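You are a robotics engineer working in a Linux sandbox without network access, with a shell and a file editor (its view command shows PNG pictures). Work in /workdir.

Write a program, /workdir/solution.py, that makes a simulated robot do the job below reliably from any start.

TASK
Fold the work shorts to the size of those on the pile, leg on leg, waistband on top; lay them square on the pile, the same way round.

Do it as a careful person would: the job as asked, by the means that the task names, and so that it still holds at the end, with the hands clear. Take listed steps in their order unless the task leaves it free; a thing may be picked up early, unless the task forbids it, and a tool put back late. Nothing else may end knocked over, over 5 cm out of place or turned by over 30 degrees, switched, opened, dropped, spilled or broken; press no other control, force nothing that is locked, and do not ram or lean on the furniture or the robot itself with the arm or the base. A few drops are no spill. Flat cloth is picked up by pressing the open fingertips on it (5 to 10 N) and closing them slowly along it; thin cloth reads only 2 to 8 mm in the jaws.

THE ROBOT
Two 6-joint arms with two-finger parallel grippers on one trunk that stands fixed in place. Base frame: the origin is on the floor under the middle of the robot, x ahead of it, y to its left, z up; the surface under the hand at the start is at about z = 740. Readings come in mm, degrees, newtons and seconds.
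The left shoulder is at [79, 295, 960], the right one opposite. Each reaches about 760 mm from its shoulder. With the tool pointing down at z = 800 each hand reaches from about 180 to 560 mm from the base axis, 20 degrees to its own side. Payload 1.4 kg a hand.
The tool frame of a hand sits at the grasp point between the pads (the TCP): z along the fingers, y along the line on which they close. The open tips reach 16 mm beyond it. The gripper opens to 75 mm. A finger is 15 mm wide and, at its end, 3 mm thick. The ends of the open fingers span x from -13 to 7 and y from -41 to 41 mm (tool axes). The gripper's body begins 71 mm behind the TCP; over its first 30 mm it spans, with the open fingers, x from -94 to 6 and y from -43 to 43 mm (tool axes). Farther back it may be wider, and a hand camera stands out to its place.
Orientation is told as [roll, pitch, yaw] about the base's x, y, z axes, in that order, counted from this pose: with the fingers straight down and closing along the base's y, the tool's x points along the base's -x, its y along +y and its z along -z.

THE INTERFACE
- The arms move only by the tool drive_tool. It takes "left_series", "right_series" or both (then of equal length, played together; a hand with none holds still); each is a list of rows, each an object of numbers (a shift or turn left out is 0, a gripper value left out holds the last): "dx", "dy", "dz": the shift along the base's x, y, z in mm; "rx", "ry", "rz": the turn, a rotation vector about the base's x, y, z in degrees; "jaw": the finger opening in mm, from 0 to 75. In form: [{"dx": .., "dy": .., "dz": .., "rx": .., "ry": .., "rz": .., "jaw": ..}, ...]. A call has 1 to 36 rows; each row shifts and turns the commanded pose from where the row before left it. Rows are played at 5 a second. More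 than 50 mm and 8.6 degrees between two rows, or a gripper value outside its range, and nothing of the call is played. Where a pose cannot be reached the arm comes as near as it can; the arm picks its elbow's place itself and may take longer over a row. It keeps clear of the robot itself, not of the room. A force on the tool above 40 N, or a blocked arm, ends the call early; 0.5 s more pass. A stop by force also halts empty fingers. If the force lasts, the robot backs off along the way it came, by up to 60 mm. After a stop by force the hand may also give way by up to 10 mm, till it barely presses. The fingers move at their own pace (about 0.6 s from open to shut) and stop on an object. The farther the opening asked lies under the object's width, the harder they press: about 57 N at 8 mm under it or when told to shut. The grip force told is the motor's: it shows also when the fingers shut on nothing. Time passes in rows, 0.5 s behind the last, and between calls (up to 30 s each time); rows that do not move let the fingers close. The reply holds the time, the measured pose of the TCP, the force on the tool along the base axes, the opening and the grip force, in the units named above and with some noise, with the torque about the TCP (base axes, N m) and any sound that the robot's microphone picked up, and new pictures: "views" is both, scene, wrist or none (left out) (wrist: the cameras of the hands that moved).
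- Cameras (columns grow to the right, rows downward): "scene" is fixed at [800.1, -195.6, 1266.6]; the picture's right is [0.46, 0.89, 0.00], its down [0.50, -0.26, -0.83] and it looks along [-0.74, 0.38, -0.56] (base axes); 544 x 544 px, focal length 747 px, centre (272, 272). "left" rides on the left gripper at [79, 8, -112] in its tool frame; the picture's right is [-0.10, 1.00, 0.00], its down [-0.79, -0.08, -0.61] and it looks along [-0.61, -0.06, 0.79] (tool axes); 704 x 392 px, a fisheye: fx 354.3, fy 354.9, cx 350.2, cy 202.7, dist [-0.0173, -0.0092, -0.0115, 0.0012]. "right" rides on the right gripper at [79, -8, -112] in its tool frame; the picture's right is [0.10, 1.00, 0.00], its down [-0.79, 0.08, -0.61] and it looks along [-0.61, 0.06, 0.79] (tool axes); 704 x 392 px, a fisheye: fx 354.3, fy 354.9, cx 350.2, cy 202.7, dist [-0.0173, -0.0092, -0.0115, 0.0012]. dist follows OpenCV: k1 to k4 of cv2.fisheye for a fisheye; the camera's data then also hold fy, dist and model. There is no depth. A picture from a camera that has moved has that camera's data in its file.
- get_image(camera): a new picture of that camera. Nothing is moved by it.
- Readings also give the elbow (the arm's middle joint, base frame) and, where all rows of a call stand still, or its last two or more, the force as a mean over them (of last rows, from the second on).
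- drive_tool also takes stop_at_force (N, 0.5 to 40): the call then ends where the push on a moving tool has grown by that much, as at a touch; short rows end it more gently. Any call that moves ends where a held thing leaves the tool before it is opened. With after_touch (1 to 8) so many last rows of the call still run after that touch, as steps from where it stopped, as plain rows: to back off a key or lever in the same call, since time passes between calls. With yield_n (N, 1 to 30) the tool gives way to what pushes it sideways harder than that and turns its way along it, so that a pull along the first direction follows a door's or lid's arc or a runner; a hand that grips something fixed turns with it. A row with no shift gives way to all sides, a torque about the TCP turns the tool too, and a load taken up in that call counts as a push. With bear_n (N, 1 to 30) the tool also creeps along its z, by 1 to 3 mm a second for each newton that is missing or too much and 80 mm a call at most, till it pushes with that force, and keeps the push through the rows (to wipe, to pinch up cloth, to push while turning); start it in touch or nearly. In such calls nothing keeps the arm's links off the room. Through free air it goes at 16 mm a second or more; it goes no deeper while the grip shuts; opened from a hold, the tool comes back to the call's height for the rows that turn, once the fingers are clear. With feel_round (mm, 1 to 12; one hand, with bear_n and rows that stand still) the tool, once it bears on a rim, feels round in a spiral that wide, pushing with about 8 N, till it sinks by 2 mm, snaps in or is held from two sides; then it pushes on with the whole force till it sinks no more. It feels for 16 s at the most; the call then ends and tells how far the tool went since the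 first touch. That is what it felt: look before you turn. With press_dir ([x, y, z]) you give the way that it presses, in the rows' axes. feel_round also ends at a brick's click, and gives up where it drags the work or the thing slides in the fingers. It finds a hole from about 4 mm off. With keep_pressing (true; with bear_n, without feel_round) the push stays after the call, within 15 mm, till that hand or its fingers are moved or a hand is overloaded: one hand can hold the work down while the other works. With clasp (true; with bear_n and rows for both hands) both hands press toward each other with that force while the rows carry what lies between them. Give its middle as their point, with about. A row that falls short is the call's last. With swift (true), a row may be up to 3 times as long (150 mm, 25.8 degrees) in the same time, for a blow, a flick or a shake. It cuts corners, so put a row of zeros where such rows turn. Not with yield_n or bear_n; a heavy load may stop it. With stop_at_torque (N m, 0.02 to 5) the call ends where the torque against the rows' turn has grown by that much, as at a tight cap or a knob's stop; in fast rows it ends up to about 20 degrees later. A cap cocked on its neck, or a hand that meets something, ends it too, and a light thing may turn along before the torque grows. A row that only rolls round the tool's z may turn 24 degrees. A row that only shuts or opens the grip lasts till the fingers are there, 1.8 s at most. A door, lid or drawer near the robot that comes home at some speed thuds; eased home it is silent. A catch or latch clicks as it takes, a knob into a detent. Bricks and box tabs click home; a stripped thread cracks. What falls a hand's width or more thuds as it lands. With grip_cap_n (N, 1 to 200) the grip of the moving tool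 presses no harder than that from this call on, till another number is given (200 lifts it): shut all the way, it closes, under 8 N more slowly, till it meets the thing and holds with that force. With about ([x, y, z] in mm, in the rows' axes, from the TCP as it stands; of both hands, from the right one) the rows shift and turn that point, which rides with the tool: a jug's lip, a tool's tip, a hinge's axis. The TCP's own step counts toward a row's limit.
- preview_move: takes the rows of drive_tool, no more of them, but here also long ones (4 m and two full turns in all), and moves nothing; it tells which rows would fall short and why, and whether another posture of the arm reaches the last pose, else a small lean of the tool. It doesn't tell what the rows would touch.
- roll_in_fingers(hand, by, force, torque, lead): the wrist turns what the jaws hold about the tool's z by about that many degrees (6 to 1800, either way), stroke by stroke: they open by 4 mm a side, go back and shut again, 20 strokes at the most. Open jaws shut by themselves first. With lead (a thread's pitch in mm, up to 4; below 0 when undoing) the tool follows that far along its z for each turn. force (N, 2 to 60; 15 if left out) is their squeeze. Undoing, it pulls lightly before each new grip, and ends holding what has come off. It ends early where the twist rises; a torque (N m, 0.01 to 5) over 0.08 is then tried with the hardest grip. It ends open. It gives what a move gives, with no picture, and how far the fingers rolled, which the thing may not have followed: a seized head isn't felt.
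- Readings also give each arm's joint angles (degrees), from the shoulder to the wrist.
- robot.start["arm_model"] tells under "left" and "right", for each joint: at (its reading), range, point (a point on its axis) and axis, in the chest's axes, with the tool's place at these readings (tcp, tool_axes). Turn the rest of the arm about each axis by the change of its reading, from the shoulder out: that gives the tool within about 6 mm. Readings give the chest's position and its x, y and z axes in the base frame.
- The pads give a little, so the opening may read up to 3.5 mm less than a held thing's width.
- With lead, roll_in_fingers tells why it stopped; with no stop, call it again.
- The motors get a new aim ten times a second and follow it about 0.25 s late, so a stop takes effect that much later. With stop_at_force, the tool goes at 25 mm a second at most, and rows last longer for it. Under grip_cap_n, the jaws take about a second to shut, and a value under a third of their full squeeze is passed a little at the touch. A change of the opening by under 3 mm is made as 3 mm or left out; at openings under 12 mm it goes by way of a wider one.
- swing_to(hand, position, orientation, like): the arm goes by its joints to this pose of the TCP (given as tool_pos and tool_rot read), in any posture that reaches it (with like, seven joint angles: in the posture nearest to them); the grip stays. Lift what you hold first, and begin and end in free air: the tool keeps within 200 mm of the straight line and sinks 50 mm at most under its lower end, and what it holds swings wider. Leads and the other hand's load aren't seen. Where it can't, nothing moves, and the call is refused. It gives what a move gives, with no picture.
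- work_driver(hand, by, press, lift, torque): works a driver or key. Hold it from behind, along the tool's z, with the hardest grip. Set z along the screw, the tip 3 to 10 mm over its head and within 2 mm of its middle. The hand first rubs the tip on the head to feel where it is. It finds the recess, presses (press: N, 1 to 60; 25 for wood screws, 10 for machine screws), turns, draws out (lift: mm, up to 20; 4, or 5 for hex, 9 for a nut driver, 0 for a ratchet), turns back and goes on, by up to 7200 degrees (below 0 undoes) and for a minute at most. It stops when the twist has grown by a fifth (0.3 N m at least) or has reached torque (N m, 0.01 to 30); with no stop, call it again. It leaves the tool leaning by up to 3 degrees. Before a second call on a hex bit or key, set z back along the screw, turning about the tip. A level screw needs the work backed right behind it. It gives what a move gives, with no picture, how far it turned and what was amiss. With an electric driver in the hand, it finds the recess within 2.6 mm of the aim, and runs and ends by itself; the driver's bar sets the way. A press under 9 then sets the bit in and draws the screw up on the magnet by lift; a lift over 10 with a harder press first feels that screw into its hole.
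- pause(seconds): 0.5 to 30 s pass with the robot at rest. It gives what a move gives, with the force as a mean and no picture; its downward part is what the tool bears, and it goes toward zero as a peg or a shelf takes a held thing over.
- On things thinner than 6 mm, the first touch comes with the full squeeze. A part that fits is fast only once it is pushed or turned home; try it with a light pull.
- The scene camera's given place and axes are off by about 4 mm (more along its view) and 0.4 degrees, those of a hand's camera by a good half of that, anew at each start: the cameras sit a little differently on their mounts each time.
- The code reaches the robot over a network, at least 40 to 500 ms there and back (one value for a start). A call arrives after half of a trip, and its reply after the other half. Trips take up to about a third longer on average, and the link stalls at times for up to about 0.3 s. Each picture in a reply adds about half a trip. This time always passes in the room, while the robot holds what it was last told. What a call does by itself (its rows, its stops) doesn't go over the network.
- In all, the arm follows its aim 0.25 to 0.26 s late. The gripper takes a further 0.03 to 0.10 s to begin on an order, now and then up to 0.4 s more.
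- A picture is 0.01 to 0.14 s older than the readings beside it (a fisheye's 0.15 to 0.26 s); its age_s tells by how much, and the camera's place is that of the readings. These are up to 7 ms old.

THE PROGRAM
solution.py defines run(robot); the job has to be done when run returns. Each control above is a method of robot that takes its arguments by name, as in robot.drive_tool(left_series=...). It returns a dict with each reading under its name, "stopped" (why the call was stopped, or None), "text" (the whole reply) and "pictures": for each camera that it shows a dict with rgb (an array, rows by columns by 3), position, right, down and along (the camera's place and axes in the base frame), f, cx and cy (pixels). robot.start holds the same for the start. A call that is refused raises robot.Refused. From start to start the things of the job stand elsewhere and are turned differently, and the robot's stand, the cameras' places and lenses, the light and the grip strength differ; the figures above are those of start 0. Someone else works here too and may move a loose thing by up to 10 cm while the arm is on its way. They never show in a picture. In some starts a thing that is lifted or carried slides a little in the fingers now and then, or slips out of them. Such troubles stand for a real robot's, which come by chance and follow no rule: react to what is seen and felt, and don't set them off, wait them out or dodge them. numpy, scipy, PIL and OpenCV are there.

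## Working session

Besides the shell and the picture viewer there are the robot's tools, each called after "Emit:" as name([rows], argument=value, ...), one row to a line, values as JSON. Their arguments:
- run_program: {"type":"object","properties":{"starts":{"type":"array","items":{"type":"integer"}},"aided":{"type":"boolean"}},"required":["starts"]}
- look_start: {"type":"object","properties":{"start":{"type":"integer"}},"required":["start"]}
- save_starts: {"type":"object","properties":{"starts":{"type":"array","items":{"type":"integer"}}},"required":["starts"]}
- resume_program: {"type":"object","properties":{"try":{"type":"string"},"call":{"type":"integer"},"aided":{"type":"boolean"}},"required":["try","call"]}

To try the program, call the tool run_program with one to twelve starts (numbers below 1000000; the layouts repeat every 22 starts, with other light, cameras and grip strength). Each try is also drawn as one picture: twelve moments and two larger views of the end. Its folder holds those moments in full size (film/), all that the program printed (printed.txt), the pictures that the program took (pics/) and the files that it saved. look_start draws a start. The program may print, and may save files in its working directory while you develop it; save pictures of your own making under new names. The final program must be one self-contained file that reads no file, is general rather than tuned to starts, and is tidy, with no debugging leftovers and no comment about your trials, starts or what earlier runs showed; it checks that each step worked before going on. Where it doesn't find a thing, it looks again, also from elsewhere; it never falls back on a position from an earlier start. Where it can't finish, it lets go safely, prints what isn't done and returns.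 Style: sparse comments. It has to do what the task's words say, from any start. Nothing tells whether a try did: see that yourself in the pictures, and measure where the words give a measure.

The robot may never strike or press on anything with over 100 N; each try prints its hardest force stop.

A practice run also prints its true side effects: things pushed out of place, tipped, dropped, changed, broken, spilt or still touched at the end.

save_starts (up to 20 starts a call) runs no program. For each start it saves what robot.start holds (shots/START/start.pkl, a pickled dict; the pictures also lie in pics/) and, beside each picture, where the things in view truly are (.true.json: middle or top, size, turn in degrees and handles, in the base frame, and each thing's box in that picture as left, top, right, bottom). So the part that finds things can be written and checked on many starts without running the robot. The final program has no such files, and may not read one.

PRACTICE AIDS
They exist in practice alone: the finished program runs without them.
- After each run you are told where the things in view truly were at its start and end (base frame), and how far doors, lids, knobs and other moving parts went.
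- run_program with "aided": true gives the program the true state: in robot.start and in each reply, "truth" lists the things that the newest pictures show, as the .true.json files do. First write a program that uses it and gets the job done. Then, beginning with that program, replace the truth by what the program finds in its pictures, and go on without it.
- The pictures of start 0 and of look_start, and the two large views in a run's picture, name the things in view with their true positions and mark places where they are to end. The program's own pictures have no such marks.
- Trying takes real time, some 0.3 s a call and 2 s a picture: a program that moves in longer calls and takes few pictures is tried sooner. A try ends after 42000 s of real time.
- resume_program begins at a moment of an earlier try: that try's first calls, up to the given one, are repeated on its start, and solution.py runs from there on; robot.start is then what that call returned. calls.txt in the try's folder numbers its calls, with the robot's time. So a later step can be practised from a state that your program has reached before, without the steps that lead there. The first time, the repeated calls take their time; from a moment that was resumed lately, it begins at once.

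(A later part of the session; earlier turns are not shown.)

```bash
cd /workdir && ls && cat mk.sh && wc -l src/*.py exp.py && cat src/a_head.py src/b_arm.py
```

```text
devlib.py
dry.py
ends.py
exp.py
exp_013.py
exp_019.py
exp_C.py
geo.py
kin.py
mk.sh
mont.py
off.py
pics
runs
sheet.py
shots
solution.py
src
src_v1
src_v2
start0
t1.py
t10.py
t11.py
t12.py
t13.py
t14.py
t15.py
t16.py
t2.py
t3.py
t4.py
t5.py
t6.py
t7.py
t8.py
t9.py
tmp
cat src/[a-e]_*.py src/dev.py exp.py > solution.py; date
   50 src/a_head.py
  229 src/b_arm.py
  185 src/c_vision.py
   75 src/d_shape.py
   67 src/dev.py
   30 src/e_job.py
   91 exp.py
  727 total
"""Folds the work shorts leg on leg, then across, and lays them on the pile."""
import cv2
import numpy as np
from scipy import ndimage
from scipy.optimize import least_squares, minimize
from scipy.spatial import cKDTree
from scipy.spatial.transform import Rotation

HANDS = ("left", "right")
TABLE = 740.0
TIP = 16.0
DOWN = np.diag([-1.0, 1.0, -1.0])
UP = np.array([0.0, 0.0, 1.0])


class Trouble(Exception):
    pass


def turn(vector):
    return cv2.Rodrigues(np.radians(np.asarray(vector, float)))[0]


def turn_vector(matrix):
    return np.degrees(Rotation.from_matrix(matrix).as_rotvec())


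def aim(yaw=0.0, lean=0.0, roll=0.0):
    """Tool axes: fingers leaning out toward yaw; the tips stay level unless rolled."""
    angles = np.stack(np.broadcast_arrays(yaw, roll, np.negative(lean)), axis=-1)
    return Rotation.from_euler("ZXY", angles, degrees=True).as_matrix() @ DOWN


def angles_of(axes):
    yaw, roll, back = Rotation.from_matrix(axes @ DOWN).as_euler("ZXY", True)
    return np.array([yaw, -back, roll])


def spin(angle):
    return turn([0, 0, angle])[:2, :2]


def heading(vector):
    return np.degrees(np.arctan2(vector[1], vector[0]))


def wrap(angle):
    return (angle + 180) % 360 - 180


class Arm:
    """Kinematics of one arm; places are those of the point between the fingertips."""

    JOINTS = [0, 1, 3, 4, 5, 6]
    SQUARE = np.array([0.0, 0.0, 90.0, 90.0, 90.0, 0.0])
    STIFFNESS = np.radians([80.0, 80.0, 80.0, 10.0, 10.0, 10.0])
    DEAD_BAND = np.array([0.35, 0.65, 0.85, 0.6, 0.6, 0.6])

    def __init__(self, hand, start):
        model = start["arm_model"][hand]
        origin, axes = np.array(start["chest position"]), np.array(start["chest axes"])
        self.hand = hand
        self.limits = np.array(model["range"])[self.JOINTS].T + [[2], [-2]]
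        self.zero = np.array(model["at"])[self.JOINTS]
        self.points = origin + np.array(model["point"])[self.JOINTS] @ axes
        self.axes = np.array(model["axis"])[self.JOINTS] @ axes
        self.axes /= np.linalg.norm(self.axes, axis=1, keepdims=True)
        self.tool = Rotation.from_matrix((np.array(model["tool_axes"]) @ axes).T).as_matrix()
        self.tip = origin + np.array(model["tcp"]) @ axes + TIP * self.tool[:, 2]
        self.tip, self.tool, self.points, self.axes = self.links(self.SQUARE)
        self.zero = self.SQUARE
        self.base = self.points[0, :2]
        self.offsets = np.zeros(6)
        self.read(start)
        self.reset()

    def read(self, reply):
        self.q = np.array(reply[self.hand + "_joint angles"])[self.JOINTS]
        axes = Rotation.from_euler("xyz", reply[self.hand + "_tool_rot"], degrees=True).as_matrix() @ DOWN
        self.reading = reply[self.hand + "_tool_pos"] + TIP * axes[:, 2], axes
        self.width = reply[self.hand + "_width"]

    def reset(self):
        self.goal, self.command, self.lead = self.q.copy(), self.q.copy(), np.zeros(6)
        self.push = np.zeros(3)

    def links(self, q):
        rot, shift, points, axes = np.eye(3), np.zeros(3), [], []
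        for point, axis, angle in zip(self.points, self.axes, q - self.zero):
            points.append(rot @ point + shift)
            axes.append(rot @ axis)
            step = turn(axis * angle)
            shift = shift + rot @ (point - step @ point)
            rot = rot @ step
        return rot @ self.tip + shift, rot @ self.tool, np.array(points), np.array(axes)

    def chain(self, q):
        tip, tool, points, axes = self.links(q)
        return tip, tool, np.vstack([np.cross(axes, tip - points).T, axes.T])

    def true_chain(self, q):
        return self.chain(q + self.offsets)

    def pose(self):
        return self.true_chain(self.q)[:2]

    def aimed(self):
        return self.true_chain(self.goal)[:2]

    def touched(self, height):
        """Corrects the joint offsets by the knowledge that the fingertips rest at this height."""
        tip, tool, jacobian = self.true_chain(self.q)
        slope = np.radians(jacobian[2])
        miss = height + max(-7 * tool[2, 0], 13 * tool[2, 0]) - tip[2]
        self.offsets = self.offsets + slope * np.clip(miss, -20, 20) / (slope @ slope + 16)

    def solve(self, place, axes):
        """Joint readings for each of these tool axes at a place, and the room left to their limits."""
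        shoulder, elbow, wrist = self.points[1:4]
        cross = np.r_[self.points[5, :2], self.points[4, 2]]
        turned = np.reshape(axes, (-1, 3, 3)) @ self.tool.T
        x, y, z = (place + turned @ (cross - self.tip) - np.r_[self.base, shoulder[2]]).T
        sweep = np.degrees(np.arctan2(y, x))
        local = Rotation.from_rotvec(np.outer(-sweep, UP), True) * Rotation.from_matrix(turned)
        pitch, side, twist = local.as_euler("YXZ", True).T
        drop = (wrist - cross)[2] * np.exp(1j * np.radians(pitch))
        span = z + 1j * (np.hypot(x, y) + self.base[0] - shoulder[0]) + drop
        upper, fore = [v[2] + 1j * v[0] for v in (elbow - shoulder, wrist - elbow)]
        a, b, c = abs(upper), abs(fore), np.abs(span)
        lift = np.degrees(np.angle(span / upper) - np.arccos(np.clip((a * a + c * c - b * b) / (2 * a * c), -1, 1)))
        bend = np.degrees(np.angle(span / fore) + np.arccos(np.clip((b * b + c * c - a * a) / (2 * b * c), -1, 1)))
        q = self.SQUARE - self.offsets + np.c_[sweep * self.axes[0, 2], lift, bend - lift, pitch - bend,
                                               side * self.axes[4, 0], twist * self.axes[5, 2]]
        return q, np.c_[q - self.limits[0], self.limits[1] - q, (a + b - 1 - c) / 2, c - 60].min(axis=1)

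    @staticmethod
    def hand_balls(place, axes, width):
        half = width / 2
        balls = np.array([[84, 0, -144, 26], [-42, 0, -178, 42], [-42, 0, -130, 40]] + [
            [x, side * y, z, r] for side in (1, -1)
            for x, y, z, r in ([-5, 30 + 0.45 * half, -85, 20], [-78, 35 + 0.7 * half, -90, 14], [-4, half, -12, 18])])
        return place + balls[:, :3] @ np.swapaxes(axes, -1, -2), balls[:, 3], balls[:, 2] < -50

    def clearance(self, place, axes, width):
        """Room between the hand and the robot's beam, the arm's foot or the table."""
        centres, radii, high = self.hand_balls(place, axes, width)
        beam = np.linalg.norm(np.maximum(np.abs(centres - [0, 0, 829]) - [160, 440, 39], 0), axis=-1)
        foot = np.linalg.norm(centres[..., :2] - self.base, axis=-1) - np.where(centres[..., 2] > 850, 85, 0)
        table = np.where(high, centres[..., 2] - TABLE + 8, np.inf)
        return np.min(np.min([beam, foot, table], axis=0) - radii, axis=-1)

    def balls(self, q, width):
        tip, tool, points, _ = self.links(q)
        centres, radii, _ = self.hand_balls(tip, tool, width)
        bones = np.linspace(points[1:4], points[2:5], 8).reshape(-1, 3)
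        return np.vstack([centres, bones]), np.r_[radii, np.full(len(bones), 38)]

    def poses_like(self, place, yaw, lean, roll=0.0, width=0.0, costs=(1.0, 1.0, 1.0), rise=0.0):
        """Reachable tool axes at this place with their costs, nearest to the given angles first."""
        steps = np.arange(-60, 61, 4.0), np.arange(-40, 81, 3.0) - 3 * round(lean / 3) + 1, np.arange(-48, 49, 6.0)
        more = np.stack(np.meshgrid(*[s if c else [0.0] for s, c in zip(steps, costs)]), axis=-1).reshape(-1, 3)
        axes = aim(*(more + [yaw, lean, roll]).T)
        cost = np.linalg.norm(more * costs, axis=1)
        for spot in (place, place + rise * UP)[:1 + bool(rise)]:
            good = (self.solve(spot, axes)[1] > 5) & (self.clearance(spot, axes, width) > 8)
            axes, cost = axes[good], cost[good]
            if not len(cost):
                raise Trouble(f"the {self.hand} hand cannot reach {np.round(place)}")
        order = np.argsort(cost)
        return axes[order], cost[order]

    def pose_like(self, place, *angles, **options):
        place = np.asarray(place, float)
        return place, self.poses_like(place, *angles, **options)[0][0]

    def joints_for(self, place, axes):
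        q, room = self.solve(np.asarray(place, float), axes)
        if room[0] < 0:
            raise Trouble(f"the {self.hand} hand cannot reach {np.round(place)}")
        return q[0]

    def row_to(self, q, push):
        """The row that takes the joints to q, led through their friction and pushing with a force."""
        if np.any(q != self.goal):
            self.lead = np.clip(self.lead + 3 * (q - self.goal), -self.DEAD_BAND, self.DEAD_BAND)
        command = q + self.lead + self.chain(q)[2][:3].T @ push / 1000 / self.STIFFNESS
        (p0, r0, _), (p1, r1, _) = self.chain(self.command), self.chain(command)
        self.goal, self.command, self.push = q, command, push
        return np.r_[p1 - TIP * r1[:, 2] - p0 + TIP * r0[:, 2], turn_vector(r1 @ r0.T)]


class Body:
    def __init__(self, robot):
        self.robot = robot
        self.arms = {hand: Arm(hand, robot.start) for hand in HANDS}
        self.reply = robot.start

    def gap(self, joints, width=0.0):
        """Room between the two arms at these joint readings."""
        (a, size_a), (b, size_b) = [self.arms[hand].balls(joints[hand], width) for hand in HANDS]
        return np.min(np.linalg.norm(a[:, None] - b, axis=2) - size_a[:, None] - size_b)

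    def drive(self, series, **options):
        self.reply = self.robot.drive_tool(**{hand + "_series": rows for hand, rows in series.items()}, **options)
        for arm in self.arms.values():
            arm.read(self.reply)
        done = not self.reply["stopped"] and "out of reach" not in self.reply["text"]
        if not done:
            for hand in series:
                self.arms[hand].reset()
        return done

    def play(self, paths, push=None, jaw=None, views="none", rest=0):
        """Plays joint paths of equal length; tells whether they ran to their end."""
        count = len(next(iter(paths.values())))
        if any(self.arms[hand].true_chain(q)[0][2] < TABLE - 12 for hand, path in paths.items() for q in path):
            raise Trouble("a planned move would run into the table")
        steps = {}
        for hand, path in paths.items():
            arm = self.arms[hand]
            forces = np.linspace(arm.push, (push or {}).get(hand, arm.push), count + 1)[1:]
            steps[hand] = np.array([arm.row_to(q, force) for q, force in zip(path, forces)])
        sizes = [np.maximum(np.linalg.norm(s[:, :3], axis=1) / 49, np.linalg.norm(s[:, 3:], axis=1) / 8.5)
                 for s in steps.values()]
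        parts = np.maximum(np.ceil(np.max(sizes, axis=0)), 1).astype(int)
        series = {}
        for hand, rows in steps.items():
            rows = np.vstack([np.repeat(rows / parts[:, None], parts, axis=0), np.zeros((rest, 6))])
            series[hand] = [dict(zip(("dx", "dy", "dz", "rx", "ry", "rz"), row)) for row in rows.tolist()]
            if jaw and hand in jaw:
                series[hand][0]["jaw"] = jaw[hand]
        total = parts.sum() + rest
        return all(self.drive({hand: rows[i:i + 36] for hand, rows in series.items()},
                              views=views if i + 36 >= total else "none") for i in range(0, total, 36))

    def move(self, *stages, step=25.0, **options):
        """Straight moves of the fingertips through stages, each a dict of hand: (place, axes)."""
        paths = {hand: [arm.goal] for hand, arm in self.arms.items() if any(hand in stage for stage in stages)}
        for stage in stages:
            legs, count = {}, 1
            for hand, path in paths.items():
                arm = self.arms[hand]
                end = arm.joints_for(*stage[hand]) if hand in stage else path[-1]
                (p0, r0, _), (p1, r1, _) = arm.true_chain(path[-1]), arm.true_chain(end)
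                legs[hand] = np.r_[path[-1], p0], np.r_[end, p1]
                count = max(count, int(max(np.linalg.norm(p1 - p0) / step, np.linalg.norm(turn_vector(r1 @ r0.T)) / 6.5)) + 1)
            for hand, leg in legs.items():
                for state in np.linspace(*leg, count + 1)[1:]:
                    q, room = self.arms[hand].solve(state[6:], self.arms[hand].true_chain(state[:6])[1])
                    paths[hand].append(q[0] if room[0] >= 0 else state[:6])
        return self.play({hand: path[1:] for hand, path in paths.items()}, **options)

    def swing(self, goals, **options):
        """A move by the joints, for free air."""
        ends = {hand: self.arms[hand].joints_for(*pose) for hand, pose in goals.items()}
        count = 1
        for hand, end in ends.items():
            arm = self.arms[hand]
            poses = [arm.chain(q) for q in np.linspace(arm.goal, end, 5)]
            for a, b in zip(poses, poses[1:]):
                size = max(np.linalg.norm(b[0] - a[0]) / 42, np.linalg.norm(turn_vector(b[1] @ a[1].T)) / 7.5)
                count = max(count, int(4 * size) + 1)
        return self.play({h: np.linspace(self.arms[h].goal, end, count + 1)[1:] for h, end in ends.items()}, **options)

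    def settle(self, hands, within=3.0, **options):
        """Leads joints that friction has left short of their goal the rest of the way."""
        arms = [self.arms[hand] for hand in hands]
        if all(np.linalg.norm(arm.pose()[0] - arm.aimed()[0]) < within for arm in arms):
            return True
        for arm in arms:
            short = arm.goal - arm.q
            wanted = np.where(short * arm.lead > 0, arm.lead + short, 0.8 * np.sign(short) * arm.DEAD_BAND)
            arm.lead = np.where(np.abs(short) > 0.2, wanted, arm.lead)
        return self.play({arm.hand: [arm.goal] for arm in arms}, **options)

    def jaws(self, widths, **options):
        return self.drive({hand: [{"jaw": float(w)} for w in series] for hand, series in widths.items()}, **options)
```

```bash
cd /workdir && cat src/c_vision.py src/d_shape.py src/e_job.py src/dev.py
```

```text
class Shot:
    """A picture with its camera; a hand's camera is kept relative to the tool."""

    def __init__(self, picture, arm=None):
        self.rgb, self.lens, self.arm = picture["rgb"], picture, arm
        self.axes = Rotation.from_matrix(np.array([picture["right"], picture["down"], picture["along"]]).T).as_matrix()
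        self.place = np.array(picture["position"], float)
        if arm:
            tip, tool = arm.reading
            self.q = arm.q.copy()
            self.mount = tool.T @ (self.place - tip), tool.T @ self.axes
            self.place, self.axes = self.expected()
        red, green, blue = np.moveaxis(cv2.GaussianBlur(self.rgb.astype(np.float32), (0, 0), 0.8), -1, 0)
        hue = (blue - red) / (blue + red + 25)
        self.cloth = (hue > 0.13) & (green > red + 3)
        self.wood = (hue < -0.25) & (red > green + 8)
        self.hue = hue

    def expected(self):
        tip, tool = self.arm.links(self.q + self.arm.offsets)[:2]
        return tip + tool @ self.mount[0], tool @ self.mount[1]

    def bent(self, angle):
        return angle * np.polyval(np.r_[self.lens["dist"][::-1], 1], angle ** 2)

    def pixels(self, points):
        lens, local = self.lens, (points - self.place) @ self.axes
        if "dist" in lens:
            radius = np.hypot(local[..., 0], local[..., 1]) + 1e-9
            angle = np.arctan2(radius, local[..., 2])
            scale = np.where(angle < 1.02, self.bent(angle), 9) / radius
        else:
            scale = 1 / np.maximum(local[..., 2], 1)
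        return local[..., :2] * scale[..., None] * [lens["f"], lens.get("fy", lens["f"])] + [lens["cx"], lens["cy"]] - 0.5

    def from_above(self, layer, grid, height):
        maps = self.pixels(np.dstack([grid, np.full(grid.shape[:2], height)])).astype(np.float32)
        return cv2.remap(layer.astype(np.float32), np.clip(maps, -9, 2000), None, cv2.INTER_LINEAR)

    def find_marks(self):
        """Grain marks of the table, as rays in the camera's axes."""
        rise = self.place[2] - TABLE
        cell = np.clip(1.2 * rise / self.lens["f"], 0.6, 1.3)
        side = np.arange(-1, 1, cell / min(2.6 * rise, 750)) * min(2.6 * rise, 750)
        grid = np.dstack(np.meshgrid(side, side, indexing="ij")) + self.place[:2]
        wood = self.from_above(ndimage.binary_closing(self.wood, iterations=2), grid, TABLE) > 0.99
        wood = cv2.erode(wood.astype(np.float32), np.ones((7, 7)))
        self.rays, self.looks = np.zeros((0, 3)), np.zeros((0, 128), np.float32)
        if wood.sum() < 900:
            return
        x, y, w, h = cv2.boundingRect(wood.astype(np.uint8))
        grid, wood = grid[y:y + h, x:x + w], wood[y:y + h, x:x + w]
        shade = np.log(self.from_above(self.rgb[..., :2].mean(axis=2), grid, TABLE) + 10)
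        grain = (shade - cv2.GaussianBlur(shade * wood, (0, 0), 14 / cell) / (cv2.GaussianBlur(wood, (0, 0), 14 / cell) + 1e-6)) * wood
        grain = np.clip(128 + 500 * grain, 0, 255).astype(np.uint8)
        keys, looks = cv2.SIFT_create(1500, contrastThreshold=0.02).detectAndCompute(grain, cv2.erode(wood, np.ones((9, 9))).astype(np.uint8))
        if keys:
            spots = np.array([key.pt[::-1] for key in keys]) * cell + grid[0, 0]
            rays = (np.c_[spots, np.full(len(spots), TABLE)] - self.place) @ self.axes
            self.rays, self.looks = rays / np.linalg.norm(rays, axis=1, keepdims=True), looks


def on_table(rays, place, axes, height=TABLE):
    rays = rays @ axes.T
    return place + rays * ((height - place[2]) / np.minimum(rays[:, 2:], -0.02))


def shared_marks(a, b):
    if min(len(a.rays), len(b.rays)) < 8:
        return None
    spots_a, spots_b = (on_table(s.rays, s.place, s.axes)[:, :2] for s in (a, b))
    unlike = (a.looks ** 2).sum(1)[:, None] + (b.looks ** 2).sum(1) - 2 * a.looks @ b.looks.T
    best = unlike.argmin(axis=1)
    two = np.partition(unlike, 1, axis=1)[:, :2]
    i = np.flatnonzero((two[:, 0] < 0.72 * two[:, 1]) & (np.linalg.norm(spots_a - spots_b[best], axis=1) < 200))
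    i = i[np.unique(np.round(spots_b[best[i]]), axis=0, return_index=True)[1]]
    if len(i) < 8:
        return None
    _, agree = cv2.estimateAffine2D(spots_a[i], spots_b[best[i]], ransacReprojThreshold=6.0)
    i = i[agree.ravel() > 0]
    if len(i) < 8:
        return None
    i = i[::len(i) // 40 + 1]
    return a.rays[i], b.rays[best[i]]


def mark_terms(shot, rays):
    """Where the rays meet the table, how that changes with the camera's pose, and a pixel's size there."""
    spots = on_table(rays, shot.place, shot.axes)
    reach = spots - shot.place
    slide = np.zeros((len(rays), 2, 3))
    slide[:, :, :2], slide[:, :, 2] = np.eye(2), -reach[:, :2] / reach[:, 2:]
    change = np.concatenate([slide, np.radians(np.cross(reach[:, None], slide))], axis=2)
    return spots[:, :2], change, (reach ** 2).sum(axis=1) / -reach[:, 2] / shot.lens["f"]


def adjust(shots, links, leeway):
    """Fits these shots' poses and their arms' joint offsets, so that shared marks coincide."""
    arms = list({shot.arm.hand: shot.arm for shot in shots if shot.arm}.values())
    column = {id(thing): slice(6 * i, 6 * i + 6) for i, thing in enumerate(shots + arms)}
    told = {id(shot): (shot.place, shot.axes) for shot in shots}
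    before = {id(arm): arm.offsets for arm in arms}
    size = 6 * len(column)
    for scale in (60, 20, 6, 2, 1, 1):
        normal, pull = np.zeros((size, size)), np.zeros(size)

        def add(miss, *parts):
            parts = [(column[id(thing)], jac) for thing, jac in parts if id(thing) in column]
            for i, first in parts:
                pull[i] += first.T @ miss
                for j, second in parts:
                    normal[i, j] += first.T @ second

        for a, b, rays_a, rays_b in links:
            (spots_a, jac_a, pixel_a), (spots_b, jac_b, pixel_b) = mark_terms(a, rays_a), mark_terms(b, rays_b)
            weight = 1 / np.hypot(np.hypot(pixel_a, pixel_b), np.linalg.norm(spots_a - spots_b, axis=1) / scale)
            weight = 1.5 * np.repeat(weight, 2)[:, None]
            add((spots_a - spots_b).ravel() * weight[:, 0], (a, jac_a.reshape(-1, 6) * weight), (b, -jac_b.reshape(-1, 6) * weight))
        trust = np.diag([1 / 3, 1 / 3, 1 / 3, 2.5, 2.5, 2.5])
        for shot in shots:
            place, axes = shot.expected() if shot.arm else told[id(shot)]
            parts = [(shot, trust)]
            if shot.arm:
                _, _, points, joints = shot.arm.links(shot.q + shot.arm.offsets)
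                parts.append((shot.arm, -trust @ np.vstack([np.radians(np.cross(joints, place - points).T), joints.T])))
            add(trust @ np.r_[shot.place - place, turn_vector(shot.axes @ axes.T)], *parts)
        for arm in arms:
            add((arm.offsets - before[id(arm)]) / leeway, (arm, np.diag(1 / leeway)))
        step = -np.linalg.solve(normal, pull)
        for shot in shots:
            change = step[column[id(shot)]]
            shot.place, shot.axes = shot.place + change[:3], turn(change[3:]) @ shot.axes
        for arm in arms:
            arm.offsets = arm.offsets + step[column[id(arm)]]


class Eyes:
    """Ties all pictures, and with them both arms, to the grain of the table."""

    def __init__(self, body):
        self.body, self.anchors = body, []

    def shots(self, reply=None):
        shots = [Shot(picture, self.body.arms.get(name)) for name, picture in (reply or self.body.reply)["pictures"].items()]
        for shot in shots:
            shot.find_marks()
        return shots

    def calibrate(self, shots):
        pairs = [(a, b, shared_marks(a, b)) for i, a in enumerate(shots) for b in shots[:i]]
        links = [(a, b, *marks) for a, b, marks in pairs if marks]
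        adjust(shots, links, np.array([1.0, 2.0, 2.5, 4.0, 2.0, 2.0]))
        self.anchors = [shot for shot in shots if sum(len(link[2]) for link in links if shot in link[:2]) > 40]
        self.rest = {hand: arm.offsets for hand, arm in self.body.arms.items()}

    def locate(self, shot):
        pairs = [(other, shared_marks(shot, other)) for other in self.anchors]
        links = [(shot, other, *marks) for other, marks in pairs if marks]
        shot.marks = sum(len(link[2]) for link in links)
        if shot.arm:
            shot.arm.offsets = self.rest[shot.arm.hand]
        adjust([shot], links, np.array([0.6, 0.8, 1.0, 1.0, 1.0, 1.0]))
        return shot


CELL = 2.0
GRID = np.dstack(np.meshgrid(np.arange(60, 950, CELL), np.arange(-950, 700, CELL), indexing="ij"))


def cloth_map(shots, height=TABLE + 4):
    """For each cell of the table, how blue it looks, and whether it was seen at all."""
    votes, total = np.zeros(GRID.shape[:2]), np.zeros(GRID.shape[:2])
    for shot in shots:
        clear = cv2.morphologyEx((shot.cloth | shot.wood).astype(np.uint8), cv2.MORPH_CLOSE, np.ones((7, 7)))
        clear = cv2.erode(cv2.morphologyEx(clear, cv2.MORPH_OPEN, np.ones((9, 9))), np.ones((5, 5)))
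        layers = shot.from_above(np.dstack([clear * np.clip((shot.hue + 0.08) / 0.3, -1, 1), clear]), GRID, height)
        rise = shot.place[2] - height
        far = ((GRID - shot.place[:2]) ** 2).sum(axis=2) + rise ** 2
        weight = (rise ** 2 / far) ** 3 * (shot.lens["f"] / max(rise, 250)) ** 2
        votes += weight * layers[..., 0]
        total += weight * layers[..., 1]
    seen = total > 0.004
    return np.where(seen, votes / np.maximum(total, 1e-9), 0), seen


def patches(blue, seen):
    """Each piece of cloth, largest first: its cells, and the seen points of its outline."""
    mask = (blue > 0).astype(np.uint8)
    cores, count = ndimage.label(cv2.distanceTransform(mask, cv2.DIST_L2, 5) > 35 / CELL)
    if not count:
        return []
    away, nearest = ndimage.distance_transform_edt(cores == 0, return_indices=True)
    owner = cores[tuple(nearest)] * mask * (away < 70 / CELL)
    bare = seen & (blue <= 0)
    found = []
    for label in range(1, count + 1):
        piece = owner == label
        rim = (piece & ndimage.binary_dilation(bare)) | (bare & ndimage.binary_dilation(piece))
        found.append((GRID[piece], GRID[rim]))
    return sorted(found, key=lambda piece: -len(piece[0]))


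class Frame:
    """Axes on the table: u runs toward the waistband, v to its left."""

    def __init__(self, origin, yaw):
        self.origin, self.yaw = np.array(origin, float), float(yaw)

    def world(self, points):
        return self.origin + np.asarray(points, float) @ spin(self.yaw).T

    def local(self, points):
        return (np.asarray(points, float)[..., :2] - self.origin) @ spin(self.yaw)

    def at(self, u, v, height=0.0):
        return np.r_[self.world([u, v]), TABLE + height]


class Shorts:
    """The shorts lying open; the frame starts midway between the hems."""

    def __init__(self, cells, rim):
        centre, tree, few = cells.mean(axis=0), cKDTree(rim), rim[::4]

        def lopsided(x):
            frame = Frame(centre + spin(x[0]) @ [0, x[1]], x[0])
            return tree.query(frame.world(frame.local(few) * [1, -1]))[0]

        yaw = min(np.arange(-90, 90, 3.0), key=lambda a: np.minimum(lopsided([a, 0]), 30).mean())
        best = minimize(lambda x: np.log1p((lopsided(x) / 3) ** 2).mean(), [yaw, 0], method="Nelder-Mead",
                        options={"initial_simplex": [[yaw, 0], [yaw + 2, 0], [yaw, 6]], "xatol": 0.05}).x
        frame = Frame(centre + spin(best[0]) @ [0, best[1]], best[0])
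        u, v = frame.local(cells).T
        if u[np.abs(v) < 10].mean() < 0:
            frame.yaw = wrap(frame.yaw + 180)
        u, v = frame.local(rim).T
        hem = np.median(u[(u < u.min() + 25) & (np.abs(v) > 60)])
        middle = u[np.abs(v) < 5] - hem
        self.frame = Frame(frame.world([hem, 0]), frame.yaw)
        self.rim = self.frame.local(rim)
        self.length = np.median(u[(u > u.max() - 30) & (np.abs(v) < 120)]) - hem
        self.crotch = middle.min() if len(middle) else np.nan
        self.even = np.mean(lopsided(best) < 8)

    def half_width(self, u):
        near = np.abs(self.rim[np.abs(self.rim[:, 0] - u) < 6, 1])
        return np.median(near[near > near.max() - 25])


def fit_outline(outline, rim, frame):
    """The frame near the given one that lays a known outline on the seen rim, and the share that fits."""
    tree, rim = cKDTree(outline), rim[::3]
    x = np.r_[frame.origin, frame.yaw]
    for scale in (25, 4):
        fit = least_squares(lambda x: tree.query(Frame(x[:2], x[2]).local(rim))[0], x, loss="cauchy",
                            f_scale=scale, x_scale=[1, 1, 0.2], max_nfev=40)
        x = fit.x
    return Frame(x[:2], x[2]), np.mean(fit.fun < 15)


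class Job:
    def __init__(self, robot):
        self.body = Body(robot)
        self.arms = self.body.arms
        self.eyes = Eyes(self.body)

    def survey(self):
        shots = self.eyes.shots()
        for number, (place, angles) in enumerate(SURVEY):
            self.body.swing({"left": (place, aim(*angles)),
                             "right": (np.multiply(place, [1, -1, 1]), aim(*np.multiply(angles, [-1, 1, -1])))},
                            views="both" if number == 1 else "wrist", rest=1)
            shots += self.eyes.shots()
        self.eyes.calibrate(shots)
        return shots

    def look(self):
        return [self.eyes.locate(shot) for shot in self.eyes.shots()]

    def pinch(self, poses, width, force=8.0, rows=6):
        body = self.body
        body.move({hand: (place + 10 * UP, axes) for hand, (place, axes) in poses.items()}, step=15)
        body.settle(poses)
        body.move(poses, step=4, push={hand: -force * UP for hand in poses}, views="wrist")
        body.jaws({hand: np.r_[np.linspace(width, 14, rows)[1:], 0, 0] for hand in poses}, views="wrist")


SURVEY = [((520, 200, 935), (-20, 20, 0)), ((300, 450, 960), (-5, -8, 0)), ((310, 230, 960), (-95, 0, 0))]


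import time, pickle, os, re, builtins
np.set_printoptions(precision=1,suppress=True,linewidth=200)
def print(*a,**k):
    with open('out.txt','a') as f: builtins.print(*a,file=f)
def which(): return int(re.search(r'start(\d+)',os.getcwd())[1])
DEV=dict(n=0,t0=time.time(),log=[],truth=None,pile=None,call=0)
def dev_keep(r,body=None):
    if r.get('pictures'):
        pickle.dump(dict(body.reply if body else {},**r),open(f"rep{DEV['call']:03d}.pkl",'wb'))
    for t in r.get('truth') or []:
        if t.get('name')=='work shorts': DEV['truth']=t; print('   T',np.int32(t['own_corners']).tolist(),'neck',np.int32(t['neck']),'top',t['top_z'],'open',t['lies_open'])
        elif t['centre'][2]>756: DEV['pile']=t
_drive=Body.drive; _init=Body.__init__
def dev_init(s,robot):
    _init(s,robot); dev_keep(robot.start)
def dev_drive(s,series,**o):
    st={h:(s.arms[h].goal.copy(),s.arms[h].command.copy(),s.arms[h].push.copy()) for h in HANDS}
    ok=_drive(s,series,**o); r=s.reply; DEV['call']+=1
    print(f"#{DEV['call']} t {r['t']} real {time.time()-DEV['t0']:.0f} rows {len(next(iter(series.values())))} gap {s.gap({h:a.q for h,a in s.arms.items()},max(a.width for a in s.arms.values())):.0f}",(r['stopped'] or '')[:150])
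    for h in series:
        a=s.arms[h]; p,R=a.pose(); g,G,_=a.true_chain(st[h][0])
        print(f"    {h[0]} {p} err{p-g}{turn_vector(R@G.T)} F{r[h+'_contact_force']} w{r[h+'_width']} g{r[h+'_finger_force']}")
    for l in r['text'].split('\n'):
        if 'reach' in l or 'sound' in l or 'heard' in l: print('    !!',l[:220])
    DEV['log'].append(dict({k:v for k,v in r.items() if k!='pictures'},st=st,series=series,o=o)); pickle.dump(DEV['log'],open('log.pkl','wb'))
    dev_keep(r)
    return ok
Body.drive=dev_drive; Body.__init__=dev_init
def final_look(j,poses):
    S=[]
    for g in poses:
        j.body.swing({h:j.arms[h].pose_like(*v,width=75) for h,v in g.items()},jaw={h:14 for h in g},views='both',rest=1); S+=j.look()
    return S
def mosaic(shots,name,height=TABLE+6):
    G=np.dstack(np.meshgrid(np.arange(850,100,-1.),np.arange(500,-850,-1.),indexing='ij'))
    acc=np.zeros(G.shape[:2]+(3,)); tot=np.zeros(G.shape[:2])
    for s in shots:
        clear=cv2.morphologyEx((s.cloth|s.wood).astype(np.uint8),cv2.MORPH_CLOSE,np.ones((11,11)))
        clear=cv2.erode(cv2.morphologyEx(clear,cv2.MORPH_OPEN,np.ones((9,9))),np.ones((5,5)))
        rise=s.place[2]-height; far=((G-s.place[:2])**2).sum(2)+rise**2
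        w=s.from_above(clear,G,height)*(rise**2/far)**14
        acc+=w[...,None]*s.from_above(s.rgb,G,height); tot+=w
    im=(acc/np.maximum(tot,1e-300)[...,None]).astype(np.uint8)[...,::-1].copy()
    for x in range(200,850,100):
        for y in range(-800,500,100): cv2.circle(im,(500-y,850-x),2,(0,255,255) if y else (0,0,255),-1)
    cv2.imwrite(name,im)
def resumed(robot,d,call):
    d='/workdir/runs/'+d; now=robot.start
    def load(n): return pickle.load(open(f'{d}/rep{n:03d}.pkl','rb'))
    class R:
        start=load(0)
        def __getattr__(s,n): return getattr(robot,n)
    j=Job(R()); shots=[]
    for n in range(4):
        r=load(n)
        for a in j.arms.values(): a.read(r)
        shots+=j.eyes.shots(r)
    j.eyes.calibrate(shots); j.first=shots
    L=pickle.load(open(d+'/log.pkl','rb'))[call-1]
    for h,a in j.arms.items():
        a.read(now); a.goal,a.command,a.push=L['st'][h]
    j.body.reply=now; dev_keep({'truth':L.get('truth')}); DEV['call']=call
    return j
def rel():
    T=DEV['pile']; psi=T['yaw']+90; Q=Frame(Frame(T['centre'][:2],psi).world([-139,158]),psi)
    print('REL',Q.local(np.array(DEV['truth']['own_corners']+[DEV['truth']['neck']])).round().astype(int).tolist(),DEV['truth']['top_z'],'C',Q.local(np.array(DEV['truth']['corners'])).round().astype(int).tolist(),T['centre'],T['yaw'])
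    return Q
```

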